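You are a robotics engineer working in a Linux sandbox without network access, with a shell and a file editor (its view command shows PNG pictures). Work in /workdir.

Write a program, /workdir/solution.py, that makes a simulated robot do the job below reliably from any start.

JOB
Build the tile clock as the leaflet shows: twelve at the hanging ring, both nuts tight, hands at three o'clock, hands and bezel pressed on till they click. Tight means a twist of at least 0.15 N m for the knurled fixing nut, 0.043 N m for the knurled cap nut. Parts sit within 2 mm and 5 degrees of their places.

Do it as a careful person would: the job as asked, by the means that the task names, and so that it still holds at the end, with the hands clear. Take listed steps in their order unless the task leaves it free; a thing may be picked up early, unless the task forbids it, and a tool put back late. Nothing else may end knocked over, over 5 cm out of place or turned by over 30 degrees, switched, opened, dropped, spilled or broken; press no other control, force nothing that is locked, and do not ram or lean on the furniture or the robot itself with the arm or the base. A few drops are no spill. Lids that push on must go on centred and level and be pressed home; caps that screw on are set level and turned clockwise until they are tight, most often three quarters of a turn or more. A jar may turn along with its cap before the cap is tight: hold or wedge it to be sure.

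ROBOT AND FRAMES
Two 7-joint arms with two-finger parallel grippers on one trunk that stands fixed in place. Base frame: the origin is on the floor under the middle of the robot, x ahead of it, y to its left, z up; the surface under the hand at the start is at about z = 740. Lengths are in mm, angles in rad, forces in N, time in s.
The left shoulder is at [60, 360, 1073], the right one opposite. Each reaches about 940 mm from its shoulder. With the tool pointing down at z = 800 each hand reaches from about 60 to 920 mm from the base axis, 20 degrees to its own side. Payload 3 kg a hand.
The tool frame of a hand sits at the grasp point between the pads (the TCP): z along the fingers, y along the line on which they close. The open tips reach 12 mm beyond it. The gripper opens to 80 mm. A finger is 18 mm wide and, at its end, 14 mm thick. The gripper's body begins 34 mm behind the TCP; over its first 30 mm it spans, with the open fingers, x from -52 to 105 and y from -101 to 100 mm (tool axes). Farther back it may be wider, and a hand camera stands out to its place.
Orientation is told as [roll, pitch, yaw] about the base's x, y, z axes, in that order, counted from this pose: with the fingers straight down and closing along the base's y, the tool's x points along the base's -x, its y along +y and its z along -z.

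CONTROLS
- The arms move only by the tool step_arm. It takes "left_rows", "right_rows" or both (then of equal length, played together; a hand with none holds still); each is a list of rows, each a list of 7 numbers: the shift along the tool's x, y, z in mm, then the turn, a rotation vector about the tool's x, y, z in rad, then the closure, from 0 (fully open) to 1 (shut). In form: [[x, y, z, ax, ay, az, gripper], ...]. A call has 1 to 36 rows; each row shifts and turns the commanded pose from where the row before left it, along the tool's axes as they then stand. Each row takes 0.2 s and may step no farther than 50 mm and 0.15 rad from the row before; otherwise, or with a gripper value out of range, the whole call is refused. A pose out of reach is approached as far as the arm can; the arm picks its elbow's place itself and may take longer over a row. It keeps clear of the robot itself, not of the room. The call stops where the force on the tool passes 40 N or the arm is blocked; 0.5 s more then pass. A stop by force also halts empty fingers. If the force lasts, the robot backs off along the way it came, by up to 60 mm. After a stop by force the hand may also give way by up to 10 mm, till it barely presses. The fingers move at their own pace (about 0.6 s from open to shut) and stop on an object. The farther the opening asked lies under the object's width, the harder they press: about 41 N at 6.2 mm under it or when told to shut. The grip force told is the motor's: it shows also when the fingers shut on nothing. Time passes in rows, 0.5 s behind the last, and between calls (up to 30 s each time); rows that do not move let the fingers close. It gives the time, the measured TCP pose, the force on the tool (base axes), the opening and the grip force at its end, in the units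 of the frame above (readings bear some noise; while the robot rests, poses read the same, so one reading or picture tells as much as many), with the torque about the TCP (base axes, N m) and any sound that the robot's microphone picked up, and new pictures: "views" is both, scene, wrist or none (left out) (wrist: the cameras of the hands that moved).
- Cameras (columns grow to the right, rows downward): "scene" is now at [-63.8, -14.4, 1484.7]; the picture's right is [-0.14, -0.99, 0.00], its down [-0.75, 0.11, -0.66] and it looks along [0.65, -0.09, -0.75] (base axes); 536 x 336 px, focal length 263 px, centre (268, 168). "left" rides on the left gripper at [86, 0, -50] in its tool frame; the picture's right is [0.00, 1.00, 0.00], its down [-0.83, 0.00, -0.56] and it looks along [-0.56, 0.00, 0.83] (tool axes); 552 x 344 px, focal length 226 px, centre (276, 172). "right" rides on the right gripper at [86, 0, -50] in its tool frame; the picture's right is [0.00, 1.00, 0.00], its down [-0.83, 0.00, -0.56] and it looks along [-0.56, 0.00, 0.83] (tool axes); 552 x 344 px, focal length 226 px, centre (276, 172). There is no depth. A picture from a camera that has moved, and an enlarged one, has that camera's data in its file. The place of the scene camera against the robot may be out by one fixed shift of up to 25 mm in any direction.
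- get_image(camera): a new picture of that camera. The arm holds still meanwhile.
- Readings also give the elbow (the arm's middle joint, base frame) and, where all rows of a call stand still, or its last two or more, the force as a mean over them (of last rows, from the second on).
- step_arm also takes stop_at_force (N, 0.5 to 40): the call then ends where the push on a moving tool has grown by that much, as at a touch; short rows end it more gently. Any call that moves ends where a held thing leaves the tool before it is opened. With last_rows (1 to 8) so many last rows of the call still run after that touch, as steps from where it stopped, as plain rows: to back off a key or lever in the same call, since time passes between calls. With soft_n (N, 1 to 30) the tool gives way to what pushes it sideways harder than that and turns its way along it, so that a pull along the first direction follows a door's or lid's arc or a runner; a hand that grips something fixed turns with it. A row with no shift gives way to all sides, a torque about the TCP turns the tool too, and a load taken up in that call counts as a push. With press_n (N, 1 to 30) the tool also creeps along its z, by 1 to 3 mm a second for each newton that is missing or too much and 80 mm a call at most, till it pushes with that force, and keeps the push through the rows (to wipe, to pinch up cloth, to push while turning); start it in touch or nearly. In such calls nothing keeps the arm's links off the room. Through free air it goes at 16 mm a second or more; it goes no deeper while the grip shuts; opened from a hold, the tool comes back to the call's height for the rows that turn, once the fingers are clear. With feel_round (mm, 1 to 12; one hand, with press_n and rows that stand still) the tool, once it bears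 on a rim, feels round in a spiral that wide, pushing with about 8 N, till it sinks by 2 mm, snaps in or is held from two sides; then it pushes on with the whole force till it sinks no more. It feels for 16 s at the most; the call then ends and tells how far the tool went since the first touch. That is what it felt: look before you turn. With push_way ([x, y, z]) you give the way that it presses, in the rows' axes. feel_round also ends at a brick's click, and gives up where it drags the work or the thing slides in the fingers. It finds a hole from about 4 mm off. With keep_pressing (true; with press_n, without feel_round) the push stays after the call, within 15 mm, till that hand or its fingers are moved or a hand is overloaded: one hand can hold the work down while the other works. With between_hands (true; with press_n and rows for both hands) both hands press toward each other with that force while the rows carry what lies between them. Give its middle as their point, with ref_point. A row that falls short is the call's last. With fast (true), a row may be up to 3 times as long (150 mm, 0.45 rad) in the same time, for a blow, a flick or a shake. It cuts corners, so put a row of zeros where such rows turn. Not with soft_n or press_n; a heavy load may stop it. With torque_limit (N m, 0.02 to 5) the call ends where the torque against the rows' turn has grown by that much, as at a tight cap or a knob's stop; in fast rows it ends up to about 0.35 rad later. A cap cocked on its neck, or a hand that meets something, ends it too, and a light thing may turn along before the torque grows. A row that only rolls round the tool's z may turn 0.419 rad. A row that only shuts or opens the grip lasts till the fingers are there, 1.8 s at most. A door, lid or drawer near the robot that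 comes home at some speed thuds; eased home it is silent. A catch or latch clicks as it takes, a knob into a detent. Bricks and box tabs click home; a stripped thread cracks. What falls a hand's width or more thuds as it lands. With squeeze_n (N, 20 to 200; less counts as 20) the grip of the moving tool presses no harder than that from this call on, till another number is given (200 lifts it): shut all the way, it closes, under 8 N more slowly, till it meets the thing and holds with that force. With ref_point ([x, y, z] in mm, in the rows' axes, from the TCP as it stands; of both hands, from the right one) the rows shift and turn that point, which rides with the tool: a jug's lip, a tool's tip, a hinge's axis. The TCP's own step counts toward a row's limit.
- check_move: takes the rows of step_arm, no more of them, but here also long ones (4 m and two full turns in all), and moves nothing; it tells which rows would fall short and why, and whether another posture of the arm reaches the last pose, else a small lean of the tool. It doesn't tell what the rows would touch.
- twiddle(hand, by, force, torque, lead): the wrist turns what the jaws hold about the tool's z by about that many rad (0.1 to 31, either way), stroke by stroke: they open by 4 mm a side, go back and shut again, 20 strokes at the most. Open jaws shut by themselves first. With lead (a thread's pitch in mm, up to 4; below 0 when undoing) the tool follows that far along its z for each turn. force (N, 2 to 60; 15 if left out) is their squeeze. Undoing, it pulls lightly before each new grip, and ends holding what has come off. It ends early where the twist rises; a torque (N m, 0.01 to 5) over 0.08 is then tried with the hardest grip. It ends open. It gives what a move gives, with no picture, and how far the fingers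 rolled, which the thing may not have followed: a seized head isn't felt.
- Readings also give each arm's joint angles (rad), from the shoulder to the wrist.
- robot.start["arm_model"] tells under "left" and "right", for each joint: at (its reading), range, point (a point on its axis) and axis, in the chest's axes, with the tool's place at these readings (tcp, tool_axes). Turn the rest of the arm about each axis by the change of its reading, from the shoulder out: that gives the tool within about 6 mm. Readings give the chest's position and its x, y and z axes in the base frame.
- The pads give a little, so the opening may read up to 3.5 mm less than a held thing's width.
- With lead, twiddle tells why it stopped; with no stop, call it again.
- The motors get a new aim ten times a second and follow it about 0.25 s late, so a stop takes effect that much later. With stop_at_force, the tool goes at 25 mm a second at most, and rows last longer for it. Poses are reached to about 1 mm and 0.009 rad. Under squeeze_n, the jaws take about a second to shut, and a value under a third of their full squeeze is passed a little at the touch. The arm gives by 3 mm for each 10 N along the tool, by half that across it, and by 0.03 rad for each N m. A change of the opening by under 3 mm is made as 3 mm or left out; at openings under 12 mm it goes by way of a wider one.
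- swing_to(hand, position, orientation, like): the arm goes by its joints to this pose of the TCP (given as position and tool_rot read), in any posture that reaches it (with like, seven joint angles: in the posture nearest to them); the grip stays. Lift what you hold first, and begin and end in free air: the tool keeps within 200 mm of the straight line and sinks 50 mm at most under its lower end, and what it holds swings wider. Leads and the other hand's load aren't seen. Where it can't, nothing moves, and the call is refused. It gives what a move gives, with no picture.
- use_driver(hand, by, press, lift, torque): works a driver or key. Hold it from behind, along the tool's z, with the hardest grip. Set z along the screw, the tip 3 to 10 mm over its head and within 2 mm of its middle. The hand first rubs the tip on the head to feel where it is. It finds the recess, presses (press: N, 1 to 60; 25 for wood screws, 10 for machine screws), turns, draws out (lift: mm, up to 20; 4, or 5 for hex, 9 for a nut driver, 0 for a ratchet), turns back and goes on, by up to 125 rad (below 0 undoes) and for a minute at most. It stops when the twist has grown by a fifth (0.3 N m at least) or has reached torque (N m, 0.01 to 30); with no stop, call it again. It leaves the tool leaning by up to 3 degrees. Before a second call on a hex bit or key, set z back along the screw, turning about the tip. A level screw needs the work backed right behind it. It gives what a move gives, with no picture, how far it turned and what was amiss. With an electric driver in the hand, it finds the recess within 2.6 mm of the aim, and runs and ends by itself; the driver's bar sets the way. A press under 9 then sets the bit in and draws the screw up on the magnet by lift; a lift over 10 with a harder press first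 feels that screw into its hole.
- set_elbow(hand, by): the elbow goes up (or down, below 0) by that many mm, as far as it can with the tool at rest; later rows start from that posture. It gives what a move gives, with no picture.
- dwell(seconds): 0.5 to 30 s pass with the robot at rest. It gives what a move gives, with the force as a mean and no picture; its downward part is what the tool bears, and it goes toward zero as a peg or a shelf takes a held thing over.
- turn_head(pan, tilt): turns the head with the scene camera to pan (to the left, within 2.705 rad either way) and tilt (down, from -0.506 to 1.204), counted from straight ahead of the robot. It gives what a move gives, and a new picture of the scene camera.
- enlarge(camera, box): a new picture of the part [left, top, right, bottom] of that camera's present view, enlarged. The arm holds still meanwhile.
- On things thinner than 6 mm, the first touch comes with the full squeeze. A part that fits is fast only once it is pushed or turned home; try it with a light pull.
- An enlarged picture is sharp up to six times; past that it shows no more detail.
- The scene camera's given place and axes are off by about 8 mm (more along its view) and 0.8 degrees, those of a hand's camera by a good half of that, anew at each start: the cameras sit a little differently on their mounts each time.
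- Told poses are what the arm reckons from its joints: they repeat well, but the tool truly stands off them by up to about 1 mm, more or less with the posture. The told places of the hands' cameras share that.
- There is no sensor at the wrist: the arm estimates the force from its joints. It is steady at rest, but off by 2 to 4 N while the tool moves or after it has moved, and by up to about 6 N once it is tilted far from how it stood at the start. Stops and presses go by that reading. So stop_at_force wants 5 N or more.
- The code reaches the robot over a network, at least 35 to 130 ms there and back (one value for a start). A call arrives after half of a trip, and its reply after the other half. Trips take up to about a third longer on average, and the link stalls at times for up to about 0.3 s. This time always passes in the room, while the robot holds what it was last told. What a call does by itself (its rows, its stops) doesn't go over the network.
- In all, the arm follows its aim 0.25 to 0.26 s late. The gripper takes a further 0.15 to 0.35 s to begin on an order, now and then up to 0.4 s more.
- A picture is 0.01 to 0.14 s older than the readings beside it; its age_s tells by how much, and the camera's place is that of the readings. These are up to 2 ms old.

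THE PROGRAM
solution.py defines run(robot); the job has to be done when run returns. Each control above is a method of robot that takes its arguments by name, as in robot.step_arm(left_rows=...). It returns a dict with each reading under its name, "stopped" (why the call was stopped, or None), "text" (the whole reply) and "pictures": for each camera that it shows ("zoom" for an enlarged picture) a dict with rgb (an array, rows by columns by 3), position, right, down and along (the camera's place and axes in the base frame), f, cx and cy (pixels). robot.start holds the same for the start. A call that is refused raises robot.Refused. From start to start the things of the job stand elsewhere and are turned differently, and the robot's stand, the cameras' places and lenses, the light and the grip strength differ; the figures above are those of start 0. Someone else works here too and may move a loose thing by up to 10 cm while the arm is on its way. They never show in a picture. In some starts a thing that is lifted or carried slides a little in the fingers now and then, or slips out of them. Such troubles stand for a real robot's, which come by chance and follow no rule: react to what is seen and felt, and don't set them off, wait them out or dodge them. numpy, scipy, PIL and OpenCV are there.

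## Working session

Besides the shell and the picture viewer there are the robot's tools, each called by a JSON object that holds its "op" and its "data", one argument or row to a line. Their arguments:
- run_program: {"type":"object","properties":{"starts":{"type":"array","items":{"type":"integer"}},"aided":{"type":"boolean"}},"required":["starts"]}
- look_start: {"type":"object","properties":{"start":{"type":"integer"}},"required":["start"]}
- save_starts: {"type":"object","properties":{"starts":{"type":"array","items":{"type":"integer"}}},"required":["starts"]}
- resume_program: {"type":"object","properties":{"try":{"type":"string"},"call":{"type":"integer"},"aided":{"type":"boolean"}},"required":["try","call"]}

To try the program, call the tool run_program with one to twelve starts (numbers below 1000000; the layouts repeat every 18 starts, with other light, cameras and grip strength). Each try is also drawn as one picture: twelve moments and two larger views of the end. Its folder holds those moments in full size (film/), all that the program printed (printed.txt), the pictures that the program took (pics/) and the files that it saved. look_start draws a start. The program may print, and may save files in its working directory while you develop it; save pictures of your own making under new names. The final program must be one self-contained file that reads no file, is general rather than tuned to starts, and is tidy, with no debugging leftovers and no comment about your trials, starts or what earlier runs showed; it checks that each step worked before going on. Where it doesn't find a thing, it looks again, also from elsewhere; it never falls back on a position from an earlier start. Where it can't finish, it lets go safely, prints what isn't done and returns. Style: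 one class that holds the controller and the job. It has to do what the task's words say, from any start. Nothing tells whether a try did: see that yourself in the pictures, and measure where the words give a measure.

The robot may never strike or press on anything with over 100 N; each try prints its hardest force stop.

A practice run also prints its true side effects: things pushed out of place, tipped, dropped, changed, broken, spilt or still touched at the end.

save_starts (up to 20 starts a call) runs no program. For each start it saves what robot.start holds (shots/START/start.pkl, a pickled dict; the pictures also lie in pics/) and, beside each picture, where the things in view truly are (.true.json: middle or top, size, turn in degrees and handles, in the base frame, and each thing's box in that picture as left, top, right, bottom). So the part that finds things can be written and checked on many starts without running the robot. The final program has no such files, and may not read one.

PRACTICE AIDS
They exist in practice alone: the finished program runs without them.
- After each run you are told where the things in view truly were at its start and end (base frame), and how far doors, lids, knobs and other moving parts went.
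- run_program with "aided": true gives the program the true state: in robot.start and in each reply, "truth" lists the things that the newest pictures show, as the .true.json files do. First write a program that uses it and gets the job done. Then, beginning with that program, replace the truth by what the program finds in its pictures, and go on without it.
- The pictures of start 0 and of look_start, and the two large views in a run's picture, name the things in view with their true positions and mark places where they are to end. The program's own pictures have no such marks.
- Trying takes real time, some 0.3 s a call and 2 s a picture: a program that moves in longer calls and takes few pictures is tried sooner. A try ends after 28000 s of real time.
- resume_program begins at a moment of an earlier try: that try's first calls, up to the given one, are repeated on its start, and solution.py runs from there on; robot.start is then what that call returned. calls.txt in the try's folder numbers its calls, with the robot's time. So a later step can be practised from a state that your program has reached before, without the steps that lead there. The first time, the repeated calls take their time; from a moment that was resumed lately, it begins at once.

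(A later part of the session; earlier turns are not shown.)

```bash
cd /workdir && for p in 45:52 53:64 51:118 43:123; do s=${p%:*}; v=${p#*:}; n=$(grep -n "fit \[v$v\]" runs/061_start$s/log.txt | head -1 | cut -d: -f1); echo "== $p"; sed -n "$((n-22)),$((n+22))p" runs/061_start$s/log.txt | grep "fit \[v[0-9]* v\|held\|step_arm\|sits\|fit \[v$v\]" | sed -e 's/^ *//' -e 's/ d (.*//' | cut -c1-110; done; cat tmp/mock.txt
```

```text
== 45:52
fit [v48 v49] III 0.89 (460.3 -61.5 740.5|0.2|0.2 0.1)
fit [v48 v49] III 0.89 (460.3 -61.4 740.5|0.1|0.1 -0.0)
held (0.0 0.0 -16.6|-89.7|0.1 -0.2) w 48.80 32.60
held (0.2 0.0 -16.5|-89.7|-0.1 -0.2) w 48.80 32.50
#141 step_arm {'stop_at_force': 7} (698.6 -118.4 779.4|-2.3|0.0 0.3) F [-0.4, 1.9, 0.1] w 48.80 | row 2 (right
#142 step_arm {'stop_at_force': 7} (698.7 -118.3 779.4|-2.3|0.0 0.3) F [-1.9, 1.8, 0.3] w 48.80 | row 2 (right
fit [v52] III 0.71 (699.0 -118.3 762.8|-92.2|-0.4 -0.3)
fit [v52] III 0.27 (698.8 -118.6 759.8|-89.4|-0.7 -0.1)
fit [v52] III 0.16 (699.0 -118.2 756.6|-93.4|-0.3 -0.5)
held (0.3 0.0 -16.6|-89.9|-0.1 -0.3) w 48.80 32.80
#144 step_arm {'press_n': 8, 'feel_round': 2} (692.1 -119.9 776.6|-2.5|0.2 -0.4) F [1.1, 2.8, -0.4] w 48.80 | 
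sits III True (0.2 -0.3 0.6|0.7|0.2 -0.1)
sits VI False (-182.5 -175.1 -20.0|-152.1|-0.2 -0.2)
== 53:64
fit [v60 v61] VI 0.88 (400.5 0.1 740.4|90.5|-0.1 0.1)
fit [v60 v61] VI 0.88 (400.6 0.2 740.3|90.6|-0.4 -0.0)
held (0.4 0.0 -16.7|89.8|-0.3 0.3) w 48.80 28.10
held (0.4 0.1 -16.8|90.1|-0.2 0.2) w 48.80 28.10
#226 step_arm {'stop_at_force': 7} (641.3 -69.9 779.6|92.6|0.5 0.3) F [0.3, 0.2, -0.1] w 48.80 | row 2 (right 
#227 step_arm {'stop_at_force': 7} (641.1 -69.9 779.4|92.6|0.5 0.3) F [0.1, -0.7, -0.5] w 48.80 | row 1 (right
fit [v64] VI 0.75 (640.8 -69.6 762.6|-177.3|0.0 -0.3)
fit [v64] VI 0.26 (640.6 -69.8 761.1|-177.6|0.4 0.2)
fit [v64] VI 0.21 (641.1 -69.8 754.8|-177.1|-0.5 -0.3)
held (0.4 0.1 -16.8|90.1|-0.3 0.1) w 48.80 27.60
#229 step_arm {'press_n': 8, 'feel_round': 2} (639.1 -71.5 777.5|92.3|-0.1 -0.1) F [-0.3, 0.5, 0.9] w 48.80 | 
sits VI True (0.1 0.2 0.3|-0.5|-0.3 -0.2)
sits IX False (-358.8 6.2 -19.9|71.6|0.0 0.1)
== 51:118
fit [v114 v115] IIII 0.97 (567.6 -253.9 741.7|-69.0|0.2 -0.1)
fit [v114 v115] IIII 0.90 (567.5 -253.9 741.8|-69.0|0.0 -0.1)
held (0.0 0.0 -17.2|-90.1|-0.1 0.2) w 48.60 40.10
held (0.3 0.2 -17.6|-90.2|-0.2 0.2) w 48.60 40.30
#365 step_arm {'stop_at_force': 7} (640.8 -80.2 781.3|-27.2|-0.1 0.1) F [0.5, -0.6, 2.6] w 48.60 | row 2 (righ
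#366 step_arm {'stop_at_force': 7} (640.8 -80.3 781.2|-27.2|0.0 0.1) F [0.0, -0.8, 2.3] w 48.60 | row 1 (right
fit [v118] IIII 0.65 (641.1 -80.3 763.6|-117.5|-0.2 -0.0)
fit [v118] IIII 0.31 (641.0 -80.1 760.5|-117.5|0.2 0.0)
fit [v118] IIII 0.28 (641.2 -80.1 757.0|-118.0|-0.1 0.0)
held (0.3 0.2 -17.6|-90.3|0.0 0.1) w 48.60 39.90
#368 step_arm {'press_n': 8, 'feel_round': 2} (639.2 -82.1 779.2|-27.1|0.4 -0.3) F [-0.3, -1.2, 2.8] w 48.60 |
sits IIII True (-0.2 -0.1 0.5|0.1|0.3 -0.1)
sits V False (64.6 255.9 -19.5|-72.7|-0.0 0.1)
== 43:123
fit [v119 v120] X 0.61 (378.6 73.6 740.1|3.1|0.1 -0.1)
fit [v119 v120] X 0.61 (378.6 73.7 740.1|3.0|0.3 -0.1)
held (0.3 0.0 -16.4|-89.9|-0.1 0.0) w 48.80 45.10
held (0.7 0.1 -16.5|-90.2|-0.4 -0.1) w 48.80 45.20
#415 step_arm {'stop_at_force': 7} (646.6 -15.6 779.4|143.5|0.4 -0.4) F [-0.9, 1.1, -0.3] w 48.80 | row 2 (rig
#416 step_arm {'stop_at_force': 7} (646.5 -15.8 779.0|143.4|0.0 -0.3) F [-0.7, 1.2, -0.9] w 48.80 | row 2 (rig
fit [v123] X 0.54 (645.8 -15.4 762.5|53.4|0.1 -0.5)
fit [v123] X 0.33 (646.0 -15.3 761.3|53.4|-0.6 0.1)
fit [v123] X 0.22 (645.9 -15.3 754.4|53.0|-0.4 -0.1)
held (0.7 0.1 -16.5|-90.0|-0.1 -0.5) w 48.80 45.10
#418 step_arm {'press_n': 8, 'feel_round': 2} (645.5 -17.2 776.8|142.9|0.0 -0.1) F [-1.7, 1.9, 0.3] w 48.80 | 
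held (1.1 0.0 -16.7|-90.1|-0.6 -0.3) w 48.80 44.60
#425 step_arm {'stop_at_force': 7} (645.6 -17.1 776.8|143.4|0.1 -0.4) F [-0.9, 1.2, 0.1] w 48.80 | row 2 (righ
0 slide III 30; FAIL III: the fingers do not meet the III where they should; slide VII 40; FAIL VII: the fingers do not meet the VII where they should
1 down VI
2 slide V 50; FAIL V: the fingers do not meet the V where they should
3 slide VI 70; FAIL VI: the fingers do not meet the VI where they should; down VII
```

```bash
cd /workdir && ls && wc -l clock.py && cat solution.py && grep -n "    def " clock.py | tr -s ' ' | tr '\n' ';' | cut -c1-6000
```

```text
__pycache__
clock.py
dev.py
edit.py
exp.py
harness.py
pics
runs
shots
solution.py
start0
tmp
vis.py
1343 clock.py
import sys; sys.path.insert(0,'/workdir')
from harness import *
def run(robot): again(robot,[('061_51',487)])
283: def __init__(self, robot):;302: def act(self, control, **args):;309: def tool(self):;315: def table(self):;319: def opening(self):;323: def shoulder(hand):;326: def bearing(self, hand, pose):;330: def wrist_turn(self, hand, pose):;334: def reach(self, hand, pose):;341: def everything(self):;344: def obstacles(self, without=(), above=0.0):;350: def clearance(pose, opening, obstacles, load=None):;359: def grounded(self, pose, opening):;365: def strain(self, hand, pose, opening, obstacles):;376: def between(self, start, goal, step):;386: def play(self, steps, **options):;390: def stay(self, count, **options):;393: def move(self, *goals, step=45.0, **options):;405: def go(self, *goals, **options):;410: def off_table(self, pose):;414: def lower(self, goal, force=7):;419: def sink(self, depth):;427: def rise(self):;432: def settle(self, goal, point=(0, 0, 0)):;442: def posture(self, pose):;456: def swing(self, pose):;462: def travel(self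, goal):;478: def convey(self, goal):;485: def lowest(pose):;494: def jaws(self, opening, squeeze=200):;498: def park(self):;503: def use(self, hand):;509: def nearer_hand(self, pose):;514: def look(self, points=None, margin=0.0):;536: def look_at(self, name, pose, margin):;539: def covered(self, view, solids):;548: def project(view, points):;553: def sample(view, colour, uv):;558: def search(self, view, shape, pose, half):;582: def match(self, view, shape, pose, span):;610: def misses(self, view, pose, matched):;615: def softened(misses, scale):;618: def fit(self, views, shape, pose, slack, spans=(3, 1.5, 0.7)):;628: def misses(x):;638: def spot(self, view, name, guess, half, astray=False):;646: def identify(self, view, kind, pose):;667: def landmark(self):;671: def dial(self, view, case):;686: def fit_case(self, view, guess, spans=(2.5, 1.2, 0.7)):;693: def sweep_dial(self, view, guess):;699: def spot_case(self, view, guess):;707: def recognise(self, kind, guess, astray):;714: def scan(self, wanted, astray=False, near=None):;748: def off_sight(view, target, point):;753: def find(self, wanted, astray=False):;762: def viewpoint(self, middle, turn, lean, back, above):;774: def pinpoint(self, name):;792: def look_round(self, name, place, closely):;802: def seek(self, name):;818: def calibrate(self):;831: def misses(x):;841: def track_case(self):;859: def plan(self, name, source, target):;873: def seat(self, name):;876: def riders(self, name):;883: def room(self, name, above=0.0):;888: def slide_goal(self, name, strain, farthest):;902: def slide(self, name, spot):;932: def glance(self, name):;943: def note(self, name, pose):;949: def spare_reach(self, case):;956: def draw_case_near(self):;960: def draw_case_from(self, name):;966: def strain(spot):;979: def free_spots(self,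 name):;985: def bring(self, name):;1010: def set_down(self, pose):;1017: def holds(self, name):;1020: def pick(self, name, grip):;1049: def check_load(self):;1065: def fit_on_seat(self, view, name, seat):;1079: def release(self):;1084: def offer(self, seat):;1088: def gap():;1109: def measure(self, name, least):;1124: def askew(self, name):;1128: def sits(self, name, height):;1134: def confirm(self, name, height):;1138: def screw(self, name):;1143: def take_up(height):;1170: def touches(self, name):;1180: def grip_for(self, name):;1183: def press(self, name):;1202: def fetch(self, name):;1218: def true_up(self, name):;1237: def aim(self, name):;1255: def install(self, name):;1275: def let_go(self):;1290: def recover(self, name):;1302: def survey(self):;1311: def complete(self, name):;1326: def withdraw(self):;1333: def build(self):;
```

```bash
cd /workdir && cat tmp/mock.py && cat harness.py | head -150
```

```text
"""offline dry run of the planning over the surveyed scenes"""
import sys,glob; sys.path.insert(0,'/workdir')
from harness import *
class Mock(ClockBuilder):
    def __init__(s,state): s.__dict__.update(state); s.T=upright(400,0,1000); s.said=[]; s.balked=[]; s.attempt=0
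    def tool(s): return s.T
    def use(s,h): s.hand=h
    def jaws(s,o,q=200): s.w=o
    def opening(s): return s.w
    def travel(s,g): s.T=g
    def go(s,*g,**k): s.T=g[-1]
    def lower(s,g): s.T=g; return 0
    def rise(s): pass
    def seek(s,n): pass
    def glance(s,n): return None,s.places[n]
    def slide(s,n,spot):
        s.said.append('slide %s %.0f'%(n,-1 if spot is None else apart(spot,s.places[n]))); ClockBuilder.slide(s,n,spot)
    def pick(s,n,grip): s.T=resting(n,s.places[n])@grip; s.load,s.held=n,inv(grip)
    def set_down(s,p): s.said.append('down '+s.load); s.places[s.load]=p; s.load=None
    def offer(s,seat): s.T=s.places['case']@seat@inv(s.held)
    def dry(s):
        for n in STEPS:
            if n in s.fitted: continue
            try: s.fetch(n)
            except RuntimeError as e: s.said.append('FAIL %s: %s'%(n,e))
            s.places.pop(n,None); s.fitted[n]=THINGS[n].seat
        return s.said
def scenes():
    out={}
    for d in sorted(glob.glob('/workdir/runs/046*')+glob.glob('/workdir/runs/051*')):
        S=pickle.load(open(d+'/states.pkl','rb'))
        for k in sorted(k for k in S if k!='lens'):
            st=pickle.loads(S[k])
            if st.get('surveyed'): out[int(d.split('start')[1])%18]=S[k]; break
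    return out
if __name__=='__main__':
    rng=np.random.default_rng(int(sys.argv[2]) if len(sys.argv)>2 else 0); noise=float(sys.argv[1])
    for L,st in sorted(scenes().items()):
        m=Mock(pickle.loads(st))
        m.places['leaflet']=m.places['leaflet']@frame(rng.uniform(-1,1)*noise*.5,rng.uniform(-1,1)*noise,0,rng.uniform(-1,1)*noise*.003)
        print(L,'; '.join(m.dry()),flush=True)
"""dev harness: traces ClockBuilder, saves state per call and views"""
import sys,os,time,pickle,traceback,functools,importlib,json
sys.path.insert(0,'/workdir')
import clock
from clock import *
np.set_printoptions(precision=2,suppress=True,linewidth=200)
def u6(P):
    x=untwist(P); x[3:]=np.degrees(x[3:]); return x
def p6(P):
    if P[2,2]<0: P=P@FINGERS_DOWN
    t=np.degrees(untwist(inv(level(P))@P)[3:5])
    return '(%.1f %.1f %.1f|%.1f|%.1f %.1f)'%(*P[:3,3],np.degrees(heading(P)),*t)
def fmt(a):
    if isinstance(a,np.ndarray) and a.shape==(4,4): return p6(a)
    if isinstance(a,(float,np.floating)): return '%.2f'%a
    if isinstance(a,dict): return 'v%s'%a['id'] if 'id' in a else '{..}'
    if isinstance(a,(list,tuple)): return '['+' '.join(map(fmt,a[:20]))+']'
    if isinstance(a,SimpleNamespace): return next((k for k,v in THINGS.items() if v is a),'shape')
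    if isinstance(a,np.ndarray): return str(a) if a.size<7 else 'arr'
    return str(a)
STATE=('lens','mount','closure','hand','table','snaps','places','fitted','load','held')
QUIET={'fit_on_seat','off_table','act','tool','opening','shoulder','bearing','wrist_turn','reach','obstacles','clearance','strain','between','play','stay','move','go','look','look_at','covered','project','sample','search','match','misses','softened','dial','viewpoint','fit_case','use','park','rise','jaws','ground','holding','seat','riders','room','note','spare_reach','free_spots','draw_case_near','everything','posture','swing','nearer_hand','landmark','askew','grounded','holds','grip_for','touches','complete'}
class Traced(ClockBuilder):
    def __init__(self,robot,resume=None):
        self.calls=0; self.depth=0; self.views=[]; self.t0=time.time(); self.states={}
        if resume:
            d,n=resume; d=rundir(d)
            S=pickle.load(open(f'/workdir/runs/{d}/states.pkl','rb'))
            robot.start=dict(robot.start); robot.start['pictures']=S['lens']
        ClockBuilder.__init__(self,robot)
        if resume:
            self.__dict__.update(pickle.loads(S[n])); self.calls=n
            self.surveyed='board' in self.places; self.balked=[]; self.attempt=0
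            if 'table' in self.__dict__: t=self.__dict__.pop('table'); self.heights={'left':t,'right':t+1}
    def say(self,*a): print(' '*self.depth+' '.join(map(fmt,a)))
    def act(self,control,**args):
        self.states[self.calls]=pickle.dumps({k:v for k,v in self.__dict__.items() if k not in ('robot','now','lens','views','states','calls','depth','t0')})
        r=ClockBuilder.act(self,control,**args); self.calls+=1
        extra={k:v for k,v in args.items() if k not in('left_rows','right_rows','box','camera','hand','squeeze_n')}
        if r.get('stopped') or r.get('heard') or control=='twiddle' or 'press_n' in extra:
            self.say(f'#{self.calls}',control,str(extra),self.tool(),'F',str(self.now[self.hand+'_contact_force']),'w',self.opening(),'|',str(r.get('stopped'))[:110].replace('stopped in ',''),'| heard',r.get('heard'),r.get('fingers rolled',''))
        return r
    def look(self,*a,**k):
        v=ClockBuilder.look(self,*a,**k); v['id']=len(self.views); v['call']=self.calls
        self.views.append({**{k:x for k,x in v.items() if k!='pixels'},'mask':np.packbits(np.isnan(v['pixels'][...,0])),'hand':self.hand,'opening':self.opening()}); return v
    def save(self):
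        self.states[self.calls]=pickle.dumps({k:v for k,v in self.__dict__.items() if k not in ('robot','now','lens','views','states','calls','depth','t0')})
        pickle.dump({**self.states,'lens':self.lens},open('states.pkl','wb'))
        pickle.dump([{**v,'rgb':cv2.imencode('.png',v['rgb'])[1]} for v in self.views],open('views.pkl','wb'))
def traced(name):
    f=getattr(ClockBuilder,name)
    @functools.wraps(f)
    def g(self,*a,**k):
        leaf=name in('fit','identify','sits','lower','settle','plan','travel')
        if not leaf and name not in('spot','spot_case'): self.say(f'#{self.calls} t{self.now["clock"]:.0f} r{time.time()-self.t0:.0f}',self.hand[0].upper(),name,*a)
        self.depth+=1
        try: r=f(self,*a,**k)
        except Exception as e:
            if not getattr(e,'told',0):
                self.say('!!',name,e,self.tool(),str(self.now[self.hand+'_joint angles']),'' if type(e) is RuntimeError else 'BUG? '+repr(e)+str([(f.name,f.lineno) for f in traceback.extract_tb(e.__traceback__)][-4:])); e.told=1
            raise
        finally: self.depth-=1
        if name=='fit': self.say('fit',a[0],a[1],r[0],r[1],'d',inv(a[2])@r[1])
        elif name in('settle','travel'): self.say(name,self.tool(),'err',str(self.tool()[:3,3]-a[0][:3,3]),'q',str(np.array(self.now[self.hand+'_joint angles'])))
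        elif name=='plan':
            if sys._getframe(1).f_code.co_name=='fetch': self.say('plan',r.strain,r.hand,r.grip)
        elif name=='sits': self.say('sits',a[0],r,inv(self.seat(a[0]))@self.places[a[0]])
        elif name=='identify':
            if sys._getframe(1).f_code.co_name!='measure': self.say(name,a[0],r)
        elif leaf: self.say(name,*a[:1],'->',r)
        elif r is not None and not isinstance(r,dict) and name not in('spot','glance','spot_case'): self.say(' ->',r)
        if name in('pick','check_load'): self.say(' held',FINGERS_DOWN@self.held,'w',self.opening(),self.now[self.hand+'_grasp_force'])
        if name=='calibrate': self.say(' mount',str(u6(inv(CAMERA_MOUNT)@self.mount[self.hand])),self.places['case'])
        return r
    return g
for n,f in list(vars(ClockBuilder).items()):
    if callable(f) and not n.startswith('_') and n not in QUIET and not isinstance(f,staticmethod): setattr(Traced,n,traced(n))
def inject(plan):
    '''plan: {name: fraction}; lets that part slip once, at that share of its carry to the case'''
    plan=dict(plan); go=ClockBuilder.go
    def faulty(self,*goals,**o):
        if self.load in plan and sys._getframe(1).f_code.co_name=='convey' and len(goals)>4:
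            f=plan.pop(self.load); poses=[self.tool()]
            k=max(1,int(f*len(goals))) if f<=1 else next((i for i,g in enumerate(goals) if apart(g,self.places['case'])<f),len(goals)-2)
            for g in goals[:k+2]: poses+=self.between(poses[-1],g,25)
            poses=poses[:37]; rows=[[*map(float,untwist(inv(a)@b)),1.0] for a,b in zip(poses,poses[1:])]
            for r in rows[-4:]: r[6]=1-(THINGS[self.load].width+4)/80
            self.act('step_arm',**{self.hand+'_rows':rows}); self.say('INJECT',self.load,self.tool()@self.held); self.jaws(0)
            raise RuntimeError('the held thing left the tool (injected)')
        return go(self,*goals,**o)
    Traced.go=faulty
def main(robot,job=lambda b:b.build(),resume=None):
    out=sys.stdout; sys.stdout=open('log.txt','w',buffering=1)
    b=Traced(robot,resume)
    try: job(b)
    except Exception as e: print('EXC',repr(e),[(f.name,f.lineno) for f in traceback.extract_tb(e.__traceback__) if 'harness' not in f.filename])
    finally:
        b.save(); print('END calls',b.calls,'views',len(b.views),'real',round(time.time()-b.t0),'fitted',len(b.fitted))
        sys.stdout=out; print('fitted',len(b.fitted),'calls',b.calls,'real',round(time.time()-b.t0))
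def rundir(run):
    if '_' in run and 'start' not in run: run=run.replace('_','_start')
    L=sorted(os.listdir('/workdir/runs'))
    return run if run in L else [x for x in L if x.startswith(run)][-1]
def load(run):
    d=rundir(run)
    V=pickle.load(open(f'/workdir/runs/{d}/views.pkl','rb'))
    for v in V: v['rgb']=cv2.imdecode(v['rgb'],1)
    return V,pickle.load(open(f'/workdir/runs/{d}/states.pkl','rb'))
def full(v):
    m=np.unpackbits(v['mask'])[:v['rgb'].shape[0]*v['rgb'].shape[1]].reshape(v['rgb'].shape[:2])
    return {**v,'pixels':np.where(m[...,None],np.nan,gaussian_filter(v['rgb'].astype(float),(.9,.9,0)))}
def offline(S,call):
    b=ClockBuilder.__new__(ClockBuilder); b.__dict__.update(pickle.loads(S[call])); return b
def stress(robot,tiles=6,others=7):
    rng=np.random.default_rng(int(abs(sum(robot.start['left_position'])*10)))
    plan={n:rng.uniform(60,140) for n in rng.permutation(NUMERALS)[:tiles]}
    plan.update({n:rng.uniform(.25,.95) for n in rng.permutation(STEPS[12:])[:others]})
    inject(plan); clock.ATTEMPTS=5
    def job(b):
        bad=0
        for name in STEPS:
            if name not in b.fitted and not b.complete(name):
                print('GAVE UP:',name); bad+=1
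                if name not in NUMERALS or bad>1: break
        b.withdraw()
    main(robot,job)
def again(robot,candidates,count=1,attempts=5):
    '''candidates: (run, call) pairs; the one whose clock matches is resumed: recover, then do count steps'''
    def clock_of(run,call): return float(open(f'/workdir/runs/{rundir(run)}/calls.txt').read().split('\n')[call-1].split()[1])
    run,call=min(candidates,key=lambda c:abs(clock_of(*c)-robot.start['clock']))
    clock.ATTEMPTS=attempts
    def job(b):
        print('RESUMED',run,call)
        todo=[n for n in STEPS if n not in b.fitted][:count]
        b.snapped=False; b.attempt=1
        try: b.recover(todo[0])
        except Exception as e: print(f'{todo[0]}: {e}')
        for n in todo:
            if not b.complete(n): print('GAVE UP:',n); break
    main(robot,job,resume=(run,call))
```

```bash
cd /workdir && sed -n 855,1343p clock.py
```

```text
        return view

    # ---------------------------------------------------------------- handling parts

    def plan(self, name, source, target):
        """The easiest way to take a part from one pose to another: strain, hand, grip and the pose it ends in."""
        part, options = THINGS[name], []
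        mates = ["case"] if name in NUMERALS else ["case", *self.fitted]  # at its seat it is meant to come close to these
        around, beside = (self.obstacles([name, *mates] if apart(pose, self.seat(name)) < 6 else [name], above=pose[2, 3] + 2)
                          for pose in (source, target))
        for hand in HANDS:
            picks = [self.strain(hand, resting(name, source) @ grip, part.width + 10, around) for grip in part.grips]
            puts = [self.strain(hand, target @ grip, part.width + 7, beside) for grip in part.grips]
            pairs = [(np.argmin(picks), np.argmin(puts))] if part.round else [(k, k) for k in range(len(picks))]
            options += [SimpleNamespace(strain=picks[a] + puts[b] + 6 * (a > 1 and not part.round), hand=hand, grip=part.grips[a],
                                        end=target @ part.grips[b] @ inv(part.grips[a])) for a, b in pairs]
        return min(options, key=lambda option: option.strain)

    def seat(self, name):
        return self.places["case"] @ THINGS[name].seat

    def riders(self, name):
        """The things that move when one is pushed over the table."""
        if name == "board":
            return [part for part in ON_BOARD if part in self.places
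                    and apart(self.places[part], self.places[name] @ THINGS[part].rest) < 5]
        return list(self.fitted) if name == "case" else []

    def room(self, name, above=0.0):
        """A function that tells how far a thing at some pose would lie from all the others that reach above a height."""
        others = cKDTree(self.obstacles([name, *self.riders(name)], above)[:, :2])
        return lambda pose: others.query(carry(pose, THINGS[name].body)[:, :2])[0].min()

    def slide_goal(self, name, strain, farthest):
        """The near spot of least strain to which a thing can be pushed in a straight line, or None."""
        start = level(self.places[name])
        room = self.room(name, start[2, 3] + 4 if name in STEPS else 0)
        least, options = min(room(start) - 0.5, 10), []
        for yaw in turns(16):
            for length in np.arange(10, farthest + 1, 10):
                spot = frame(length * np.cos(yaw), length * np.sin(yaw)) @ start
                if room(spot) < least:
                    break
                options.append((strain(spot) + length / 40, spot))
        cost, spot = min(options, key=lambda option: option[0], default=(np.inf, None))
        return spot if cost < np.inf else None

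    def slide(self, name, spot):
        """Drags a thing over the table: the case by its spindle, a flat thing under the shut fingertips."""
        if spot is None:
            raise RuntimeError(f"there is nowhere to push the {name}")
        start, riders, flat = level(self.places[name]), self.riders(name), name != "case"
        around, opening = self.obstacles([name, *riders]), 0 if flat else 24
        near = self.obstacles([name]) if flat else around
        options = []
        for hand, (rank, handle), yaw, lean in product(HANDS, enumerate(THINGS[name].handles), turns(16), (0, 0.15, 0.3)):
            touch = frame(*handle) @ upright(0, 0, 0, yaw, lean) @ frame(-9 * (lean > 0 and flat), 0, -FINGERTIP)
            options.append((self.strain(hand, start @ touch, opening, near) + lean + (rank > 0)
                            + self.strain(hand, spot @ touch, opening, around), hand, touch))
        strain, hand, touch = min(options, key=lambda option: option[0])
        if strain == np.inf:
            raise RuntimeError(f"no hand gets at the {name}")
        self.use(hand)
        self.jaws(opening)
        self.travel(at_height(start @ touch, self.table + HOVER))
        pose = self.glance(name)[1]
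        short = self.lower(frame(z=-6 * flat) @ level(pose) @ touch)
        if short > 9 or flat and short < 1.5:
            raise RuntimeError(f"the fingers do not meet the {name} where they should")
        self.jaws(0)
        shift = frame(*(spot[:2, 3] - pose[:2, 3]))
        self.places.update({other: shift @ self.places[other] for other in [name, *riders] if other in self.places})
        self.go(self.tool(), self.tool(), shift @ self.tool(), step=6, **({"press_n": 12} if flat else {}))
        self.jaws(opening)
        self.rise()
        self.glance(name)

    def glance(self, name):
        """Checks from where the hand is that a thing lies where it was last seen; gives the picture and its pose."""
        if name == "case":
            return self.track_case(), self.places[name]
        view = self.look_at(name, self.places[name], 15)
        share, pose = self.spot(view, name, self.places[name], 15)
        if share < 0.5 or self.identify(view, name, pose) != name:
            raise RuntimeError(f"the {name} is not where it was")
        self.note(name, pose)
        return view, pose

    def note(self, name, pose):
        if name == "board":
            parts = self.riders(name) if name in self.places else ON_BOARD
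            self.places.update({part: pose @ THINGS[part].rest for part in parts})
        self.places[name] = at_height(pose, max(pose[2, 3], self.table - 1))

    def spare_reach(self, case):
        """How much reach is left at the farthest of the work that remains on a case at some pose."""
        spare = [self.reach(self.nearer_hand(self.places["board"]), case @ upright(0, 0, 25))]
        spare += [max(self.reach(hand, case @ THINGS[name].seat @ THINGS[name].grips[0]) for hand in HANDS)
                  for name in NUMERALS if name not in self.fitted]
        return min(spare)

    def draw_case_near(self):
        if self.spare_reach(self.places["case"]) < 3:
            self.slide("case", self.slide_goal("case", lambda spot: 0 if self.spare_reach(spot) > 15 else np.inf, 200))

    def draw_case_from(self, name):
        """Draws the case away from a part that lies by its edge, if there is room; tells whether it did."""
        case, place = self.places["case"], self.places[name]
        if not 50 < apart(place, case) < 170:
            return False

        def strain(spot):
            gain = (spot - case)[:2, 3] @ (case - place)[:2, 3] / apart(place, case)
            return max(50 - gain, 0) / 8 if gain > 15 and self.spare_reach(spot) > 5 else np.inf

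        del self.places[name]
        try:
            spot = self.slide_goal("case", strain, 90)
            if spot is not None:
                self.slide("case", spot)
        finally:
            self.places[name] = at_height(level(place), self.table)
        return spot is not None

    def free_spots(self, name):
        room = self.room(name)
        spots = [frame(x, y, self.table) for x in range(340, 700, 60) for y in range(-360, 200, 60)]
        return [spot @ frame(yaw=yaw) for spot in spots if room(spot) > 40 and apart(spot, self.places["case"]) > 110
                for yaw in (turns(1) if THINGS[name].round else turns(8))]

    def bring(self, name):
        """Gets a part to where one hand can both take and fit it: by pushing it or by setting it down elsewhere."""
        pose, seat, case = self.places[name], self.seat(name), self.places["case"]
        if name in self.riders("board"):
            rest = THINGS[name].rest
            self.slide("board", self.slide_goal("board", lambda spot: self.plan(name, spot @ rest, seat).strain, 40))
        elif self.plan(name, pose, pose).strain == np.inf:
            on_dial = apart(pose, case) < 95
            if not on_dial and (tilt(pose) > 0.1 or name not in NUMERALS) and self.draw_case_from(name):
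                self.seek(name)
                return
            spot = self.slide_goal(name, lambda spot: np.inf if on_dial and apart(spot, case) > 72 else min(
                self.plan(name, spot, seat).strain, self.plan(name, spot, spot).strain + 3), 160)
            if spot is None and on_dial and name in NUMERALS:  # hemmed in, it can still go toward its pocket
                spot = frame(*seat[:3, 3], heading(pose))
            self.slide(name, spot)
        else:
            plans = [(self.plan(name, pose, spot), self.plan(name, spot, seat)) for spot in self.free_spots(name)]
            first, second = min(plans, key=lambda pair: pair[0].strain + pair[1].strain)
            if first.strain + second.strain == np.inf:
                raise RuntimeError(f"there is nowhere to set the {name} down")
            self.use(first.hand)
            self.pick(name, first.grip)
            self.set_down(first.end)

    def set_down(self, pose):
        goal = pose @ inv(self.held)
        self.convey(goal)
        self.lower(frame(z=-2) @ goal)
        self.release()
        self.rise()

    def holds(self, name):
        return abs(self.opening() - THINGS[name].width + 1) < 3

    def pick(self, name, grip):
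        part, pose = THINGS[name], self.places[name]
        self.jaws(part.width + 10)
        self.travel(at_height(resting(name, pose) @ grip, self.table + HOVER))
        high, pose = self.glance(name)
        if self.lower(frame(z=part.rise) @ resting(name, pose) @ grip) > 3:
            raise RuntimeError(f"something is in the way over the {name}")
        low = self.look_at(name, pose, 4)
        turn = 0.001 if part.round else 0.03
        share, pose = surest([self.fit([high, low], part, pose, (2, 0.4, 0.005, turn), (1.5, 0.7)),
                              self.fit([high, low], part, pose, (4, 4, 0.03, turn))], 0.1)
        if share < 0.4:
            raise RuntimeError(f"the {name} is not where it was")
        self.places[name] = pose = resting(name, pose)
        shallower = len(self.balked) % 2 * min(2, part.top + FINGERTIP - grip[2, 3] - 2.5)
        goal = self.off_table(frame(z=shallower) @ pose @ grip)
        short = self.lower(goal)
        if short < (5.5 if name == "bezel" else 3):
            self.settle(frame(z=short * (short > 1.5)) @ goal)
            self.jaws(0)
        if not self.holds(name):
            self.balked.append(goal)
            raise RuntimeError(f"the fingers do not get hold of the {name}")
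        self.load, self.held = name, inv(self.tool()) @ pose
        self.held[1, 3] = inv(grip)[1, 3]
        if name == "bezel":  # the jaws square its wall up
            self.held = inv(frame(z=self.tool()[2, 3] - (pose @ grip)[2, 3]) @ grip)
        self.go(frame(z=part.rise) @ self.tool(), step=8)

    def check_load(self):
        """Measures how the part sits in the fingers now, as it may have slid down."""
        part = THINGS[self.load]
        if not self.holds(self.load):
            raise RuntimeError(f"the {self.load} is out of the fingers")
        if self.load == "bezel":
            return
        view = self.look_at(self.load, frame(z=-2) @ self.tool() @ self.held, 8)
        pose, slack = view["tool"] @ self.held, (0.4, 3, 0.01, 0.001 if part.round else 0.03)
        fits = [self.fit([view], part, frame(z=-drop) @ pose, slack, (2, 1, 0.6)) for drop in (0, 3, 6)]
        if max(share for share, _ in fits) < 0.4 and self.load not in POINTERS:
            fits.append(self.spot(view, self.load, pose, 10, astray=True))
        share, pose = surest(fits, 0.06)
        if share > 0.4:
            self.held = inv(view["tool"]) @ pose

    def fit_on_seat(self, view, name, seat):
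        """The lowest good fit of a part on or over its seat; a clock hand goes by its blade, which may be turned."""
        part = THINGS[name]
        shape, yaws, margin = part, [0], 0
        if name in NUMERALS:
            shape, margin = thing(np.vstack([TILE_FACE, part.marks]), GREY, part.yaws), 0.27
        elif name in POINTERS:
            shape, yaws, margin = thing(part.edges[part.edges[:, 0] > 12], COLOUR, part.yaws), np.linspace(-0.7, 0.7, 21), 0.1
        slack, spans = ((0.4, 2, 0.01), (2, 1, 0.6)) if name in ON_BOARD else ((2, 1, 0.02), (4, 2, 1, 0.6))
        fits = [surest(self.fit([view], shape, seat @ frame(z=lift, yaw=yaw), (*slack, 0.001 if part.round else 0.05), spans)
                       for yaw in yaws) for lift in np.arange(0, part.entry + 1, 3)]
        return surest([(share * (name in POINTERS or self.identify(view, name, pose) == name), pose)
                       for share, pose in fits], margin)

    def release(self):
        self.jaws(THINGS[self.load].width + 7)
        self.places[self.load] = self.tool() @ self.held
        self.load = None

    def offer(self, seat):
        """Lowers the held part toward a seat in the case until it bears there or on its catch."""
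        part = THINGS[self.load]

        def gap():
            return (self.tool() @ self.held)[2, 3] - (self.places["case"] @ seat)[2, 3]

        for attempt in range(3):
            self.convey(self.places["case"] @ seat @ inv(self.held))
            self.track_case()
            self.check_load()
            above = self.places["case"] @ frame(z=part.entry + 1.5) @ seat @ inv(self.held)
            if self.lower(above) < 6 or self.lower(above, 10) < 6:
                self.settle(above, self.held[:3, 3])
                self.sink(gap() + 2)
            if gap() > part.drop:
                self.check_load()
            if part.drop < gap() < part.entry + 3:
                self.stay(4, press_n=8, feel_round=2 + attempt)
                if gap() > part.drop:
                    self.sink(gap() + 2)
            if gap() < part.drop:
                return
        raise RuntimeError(f"the {self.load} does not go in")

    def measure(self, name, least):
        """Looks for a part on its seat or above it; tells whether the least share of its edges show, and notes its pose."""
        part, margin = THINGS[name], 6
        self.rise()
        if name in POINTERS:
            self.jaws(80)
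            least, margin = 0.55, 15
        self.track_case()
        seat = self.seat(name)
        view = self.look(np.vstack([carry(frame(z=lift) @ seat, part.edges[:, :3]) for lift in (0, part.entry)]), margin)
        share, pose = self.fit_on_seat(view, name, seat)
        if share > least:
            self.places[name] = pose
        return share > least

    def askew(self, name):
        """How far a part was last seen turned from its seat."""
        return 0 if THINGS[name].round else heading(inv(self.seat(name)) @ self.places[name])

    def sits(self, name, height):
        """Whether a part was last seen true to its seat, and no higher above it than given; a loose hand may be turned."""
        off = inv(self.seat(name)) @ self.places[name]
        return (apart(off, frame()) < 1.8 and -3 < off[2, 3] < height + 1.8 and tilt(off) < (0.018 if name == "bezel" else 0.04)
                and (abs(self.askew(name)) < 0.08 or name in POINTERS and not self.snapped))

    def confirm(self, name, height):
        if not (self.measure(name, 0.4) and self.sits(name, height)):
            raise RuntimeError(f"the {name} does not sit right")

    def screw(self, name):
        """Runs a nut down the whole of its thread, then turns it on with a firm grip until the fingers slip on it."""
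        part, thread, seat = THINGS[name], THINGS[name].thread, self.seat(name)
        lead, start = thread.pitch / (2 * np.pi), min(self.places[name][2, 3] - seat[2, 3], part.catch)

        def take_up(height):
            yaw = self.bearing(self.hand, seat) - SIDE[self.hand] * np.pi / 4 + 1.2
            goal = upright(*seat[:2, 3], seat[2, 3] + max(height, 0) + part.grips[0][2, 3], yaw)
            if self.tool()[2, 3] > goal[2, 3] + 20:
                self.travel(at_height(goal, self.table + HOVER))
                self.lower(goal)
            self.go(goal, step=10)
            self.settle(goal)

        self.jaws(part.width + 10)
        rolled = 0.0
        for _ in range(8):
            take_up(start - lead * rolled)
            reply = self.act("twiddle", hand=self.hand, by=7.4, lead=thread.pitch, force=thread.squeeze, torque=thread.torque)
            self.closure[self.hand] = 1 - self.opening() / 80
            rolled += reply["fingers rolled"]
            if reply["stopped"] and rolled > part.catch / lead - 2:
                break
        for _ in range(3):
            take_up(0)
            self.jaws(0, thread.last_squeeze)
            gripped = self.holds(name)
            self.play([[0, 0, 0, 0, 0, 0.14]] * 18)
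            self.jaws(part.width + 10)
        if not gripped or rolled < part.catch / lead - 2 and start > part.catch - 1:
            raise RuntimeError(f"the {name} has not run down its thread")

    def touches(self, name):
        """Where and how wide the fingertips bear on a part to push it straight down: on both sides of the spindle."""
        top = frame(*carry(self.seat(name), (0, 0, THINGS[name].top + FINGERTIP)))
        if name != "bezel":
            return {self.hand: top @ upright(0, 0, 0, heading(self.seat(name) @ self.grip_for(name)))}, 8.5
        around = self.obstacles([name, "case", *self.fitted])
        pairs = [{hand: top @ frame(yaw=yaw) @ upright(0, 95 * SIDE[hand], 0, -SIDE[hand] * np.pi / 2) for hand in HANDS}
                 for yaw in np.linspace(-0.5, 0.5, 11)]
        return min(pairs, key=lambda pair: sum(self.strain(hand, pair[hand], 0, around) for hand in HANDS)), 0

    def grip_for(self, name):
        return min(THINGS[name].grips, key=lambda grip: abs(self.wrist_turn(self.hand, self.seat(name) @ grip)))

    def press(self, name):
        """Pushes a part down harder and harder until it snaps home."""
        touches, opening = self.touches(name)
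        for self.hand in sorted(touches, key=lambda hand: hand != self.hand):
            touch = touches[self.hand]
            clear = frame(z=THINGS[name].entry + 2) @ touch
            self.jaws(opening)
            self.travel(at_height(touch, self.table + HOVER))
            self.lower(clear)
            self.settle(clear)
            self.lower(touch)
        for force in (12, 18, 24, 30):
            if not self.snapped:
                self.act("step_arm", press_n=force, **{hand + "_rows": [[0] * 6 + [self.closure[hand]]] * 6 for hand in touches})
        self.rise()
        self.use(self.hand)
        if not self.snapped:
            raise RuntimeError(f"the {name} has not snapped home")

    def fetch(self, name):
        """Takes a part to its seat and lets it go there."""
        self.draw_case_near()
        for _ in range(3):
            plan = self.plan(name, self.places[name], self.seat(name))
            if plan.strain < np.inf:
                break
            self.bring(name)
        else:
            raise RuntimeError(f"no hand can both take and fit the {name}")
        seat = inv(self.places["case"]) @ plan.end
        self.use(plan.hand)
        self.pick(name, plan.grip)
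        self.offer(seat)
        self.release()

    def true_up(self, name):
        """Shifts a ring that lies a little off its seat across, between jaws that close on where its wall belongs."""
        part = THINGS[name]
        dx, dy = (inv(self.places["case"]) @ self.places[name])[:2, 3]
        touches = [frame(yaw=np.arctan2(dy, dx) + side) @ upright(95, 0, FINGERTIP + 11.5, yaw)
                   for side in turns(2) for yaw in (-np.pi / 2, np.pi / 2)]
        around, opening = self.obstacles([name, "case", *self.fitted]), part.width + 20
        hand, touch = min(product(HANDS, touches),
                          key=lambda option: self.strain(option[0], self.seat(name) @ option[1], opening, around))
        self.use(hand)
        self.jaws(opening)
        self.travel(at_height(self.seat(name) @ touch, self.table + HOVER))
        self.track_case()
        if self.lower(self.seat(name) @ touch) > 3:
            raise RuntimeError(f"something is in the way over the {name}")
        self.settle(self.seat(name) @ touch)
        self.jaws(part.width + 0.7)
        self.jaws(opening)

    def aim(self, name):
        """Turns a clock hand that lies loose on the spindle to its hour, by the hub; once pressed home it is fast."""
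        part = THINGS[name]
        for tolerance in (0.02, 0.025, 0.03, 0.035):
            if abs(self.askew(name)) < tolerance:
                return
            goal = self.seat(name) @ frame(z=part.catch + 0.8) @ self.grip_for(name)
            start = goal @ frame(yaw=-self.askew(name))
            self.jaws(part.width + 10)
            self.travel(at_height(start, self.table + HOVER))
            self.lower(start)
            self.settle(start)
            self.jaws(0, 20)
            self.go(self.tool() @ inv(start) @ goal)
            self.jaws(part.width + 10)
            self.confirm(name, part.catch)
        raise RuntimeError(f"the {name} does not point at its hour")

    def install(self, name):
        part = THINGS[name]
        if not self.snapped and not self.sits(name, part.catch):
            if name == "bezel" and apart(self.places[name], self.seat(name)) < 6:
                self.true_up(name)
            else:
                self.fetch(name)
            self.confirm(name, part.catch)
        if hasattr(part, "thread"):
            self.screw(name)
        elif part.catch and not self.snapped:
            if name in POINTERS:
                self.aim(name)
            self.press(name)
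        if part.catch:
            self.confirm(name, 0)
        self.fitted[name] = inv(self.places["case"]) @ self.places.pop(name)

    # ---------------------------------------------------------------- the job

    def let_go(self):
        """Frees the working hand, setting down what it still holds, and lifts both hands."""
        if self.stay(4):
            self.stay(4)
        if self.load and self.opening() > 3:
            spot = min(self.free_spots(self.load), key=lambda spot: apart(spot, self.tool()))
            self.set_down(frame(*spot[:3, 3], heading(self.tool() @ self.held)))
        elif self.load:
            source, pose = self.places[self.load], self.tool() @ self.held
            back = (source - pose)[:2, 3] * min(30 / (apart(source, pose) + 1), 1)  # it fell before the arm stopped
            self.places[self.load], self.load = frame(*back) @ pose, None
        self.jaws(min(self.opening() + 7, 80))
        for self.hand in (OTHER[self.hand], self.hand):
            self.rise()

    def recover(self, name):
        """After a mishap: finds the case and the part afresh."""
        self.let_go()
        if name in ON_BOARD:
            self.seek("board")
        self.seek("case")
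        if name in self.places and apart(self.places[name], self.seat(name)) < 20:
            self.travel(self.viewpoint(self.seat(name), 0, 0, 90, 130))
            if self.measure(name, 0.5 if name in ON_BOARD else 0.68):
                return
        self.seek(name)

    def survey(self):
        if "case" in self.find(["case", "leaflet"]):
            raise RuntimeError("the case is nowhere to be seen")
        for hand in HANDS[::-1]:
            self.use(hand)
            self.calibrate()
        self.find(["leaflet", "wall", "board", "bezel", *NUMERALS])
        self.surveyed = True

    def complete(self, name):
        """Tries a step until it is done or the attempts are used up; tells whether it is done."""
        self.snapped, self.balked = False, []
        for self.attempt in range(ATTEMPTS):
            try:
                if not self.surveyed:
                    self.survey()
                if self.attempt or name not in self.places:
                    self.recover(name)
                self.install(name)
                return True
            except Exception as trouble:
                print(f"{name}: {trouble}")
        return False

    def withdraw(self):
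        for step in (self.let_go, self.park, lambda: self.use(self.hand)):
            try:
                step()
            except Exception as trouble:
                print(f"withdrawing: {trouble}")

    def build(self):
        for name in STEPS:
            if name not in self.fitted and not self.complete(name):
                break
        self.withdraw()
        undone = [name for name in STEPS if name not in self.fitted]
        print("Not done: " + ", ".join(undone) if undone else "The clock is built.")


def run(robot):
    ClockBuilder(robot).build()
```

```bash
cd /workdir && sed -i 's/    def lower(s,g): s.T=g; return 0/    def lower(s,g,force=7): s.T=g; return 4 if sys._getframe(1).f_code.co_name=="slide" else 0/' tmp/mock.py && time python3 tmp/mock.py 0 0 | cut -c1-200; sed -n 1,282p clock.py | grep -n "def resting" -A8
```

```text
0 slide III 30; slide VII 40
1 down VI
2 slide V 50
3 slide VI 70; down VI; down VII
4 down VII
5 
6 slide VI 20
7 
8 slide VI 30; down VI; slide V 70; slide VIII 20
9 slide case 30; down III; slide VI 70; down VI; slide V 40; slide VII 50; slide board 40
10 slide V 30
11 down VI; down VII; slide VIII 40
12 slide V 60; slide VII 60; down VII; slide VIII 70
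13 down VI; slide VIII 40
14 slide VI 50; down VI
15 down VI; down I
16 down VI; slide V 60; slide VII 30
17 slide case 70; down XII; down III; slide VI 80; down VI; slide V 80; slide VIII 40
91:def resting(name, pose):
92-    """A measured pose without the slant that is too slight to count, or that the jaws take out of a tile."""
93-    _, roll, pitch = Rotation.from_matrix(pose[:3, :3]).as_euler("ZXY")
94-    roll, pitch = roll * (abs(roll) > 0.05), pitch * (abs(pitch) > (0.15 if name in NUMERALS else 0.05))
95-    return level(pose) @ twist([0, 0, 0, roll, 0, 0]) @ twist([0, 0, 0, 0, pitch, 0])
96-
97-
98-def apart(a, b):
99-    return norm(a[:2, 3] - b[:2, 3])
real	4m1.774s
user	4m1.083s
sys	0m0.072s
```

```bash
cd /workdir && cat tmp/cl.py; sed -n 60,135p clock.py
```

```text
import sys,re,glob; sys.path.insert(0,'/workdir')
from harness import *
rows=[]
for run in sys.argv[1:]:
    V,S=load(run); L=open(f'/workdir/runs/{rundir(run)}/log.txt').read().split('\n')
    ids=sorted({int(re.search(r'\[v(\d+)\]',L[i+1])[1]) for i,l in enumerate(L) if l.endswith('check_load') and '[v' in L[i+1]})
    for i in ids:
        v=full(V[i]); b=offline(S,v['call']-1); part=THINGS[b.load]; pose=v['tool']@b.held; t=0.001 if part.round else 0.03
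        s,p=surest([b.fit([v],part,frame(z=-d)@pose,(.4,3,.01,t),(2,1,.6)) for d in (0,3,6)],.06)
        s2,p2=surest(b.fit([v],part,frame(z=-d)@pose,(2,3,.1,t),(4,2,1,.6)) for d in (0,4))
        rows.append(s2-s)
        if s2-s>.08 or s<.45: print(run,i,b.load,'%.2f %.2f'%(s,s2),p6(inv(p)@p2))
print(len(rows),np.percentile(rows,[5,50,90,97]))


def wrap(angle):
    return (angle + np.pi) % (2 * np.pi) - np.pi


def heading(pose):
    return np.arctan2(-pose[0, 1], pose[1, 1])


def turns(count):
    return np.arange(count) * 2 * np.pi / count


def upright(x, y, z, yaw=0.0, lean=0.0):
    """A tool pose; a positive lean points the fingers away from the camera's side."""
    return frame(x, y, z, yaw) @ FINGERS_DOWN @ twist([0, 0, 0, 0, -lean, 0])


def at_height(pose, z):
    return frame(z=z - pose[2, 3]) @ pose


def level(pose):
    return frame(*pose[:3, 3], heading(pose))


def tilt(pose):
    return np.arccos(min(abs(pose[2, 2]), 1))


def resting(name, pose):
    """A measured pose without the slant that is too slight to count, or that the jaws take out of a tile."""
    _, roll, pitch = Rotation.from_matrix(pose[:3, :3]).as_euler("ZXY")
    roll, pitch = roll * (abs(roll) > 0.05), pitch * (abs(pitch) > (0.15 if name in NUMERALS else 0.05))
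    return level(pose) @ twist([0, 0, 0, roll, 0, 0]) @ twist([0, 0, 0, 0, pitch, 0])


def apart(a, b):
    return norm(a[:2, 3] - b[:2, 3])


def surest(fits, margin=0.0):
    """Of some fits, each a share of agreeing edges and a pose, the first that is within a margin of the best."""
    fits = list(fits)
    best = max(share for share, _ in fits)
    return next(fit for fit in fits if fit[0] >= best - margin)


def grid(xs, ys, zs):
    return np.array(list(product(xs, ys, zs)), float)


# -------------------------------------------------------------------- shapes

def line_edges(a, b, z, spacing, drop=0.0):
    """Edges are rows of point, normal toward the darker side, tangent and depth of the wall below."""
    a, b = np.asarray(a, float), np.asarray(b, float)
    length = norm(b - a)
    dx, dy = (b - a) / length
    inset = min(2 / length, 0.35)
    along = np.linspace(inset, 1 - inset, max(2, int(length / spacing)))
    return np.array([[*(a + t * (b - a)), z, dy, -dx, 0, dx, dy, 0, drop] for t in along])


def polygon_edges(corners, z, spacing, drop=0.0):
    """An anticlockwise polygon is bright inside, a clockwise one dark."""
    return np.vstack([line_edges(a, b, z, spacing, drop) for a, b in zip(corners, np.roll(corners, -1, 0))])


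def circle_edges(radius, z, drop=0.0, count=48, sign=1):
    c, s, o = np.cos(turns(count)), np.sin(turns(count)), np.zeros(count)
    return np.c_[radius * c, radius * s, o + z, sign * c, sign * s, o, -s, c, o, o + drop]


def moved(pose, edges):
```

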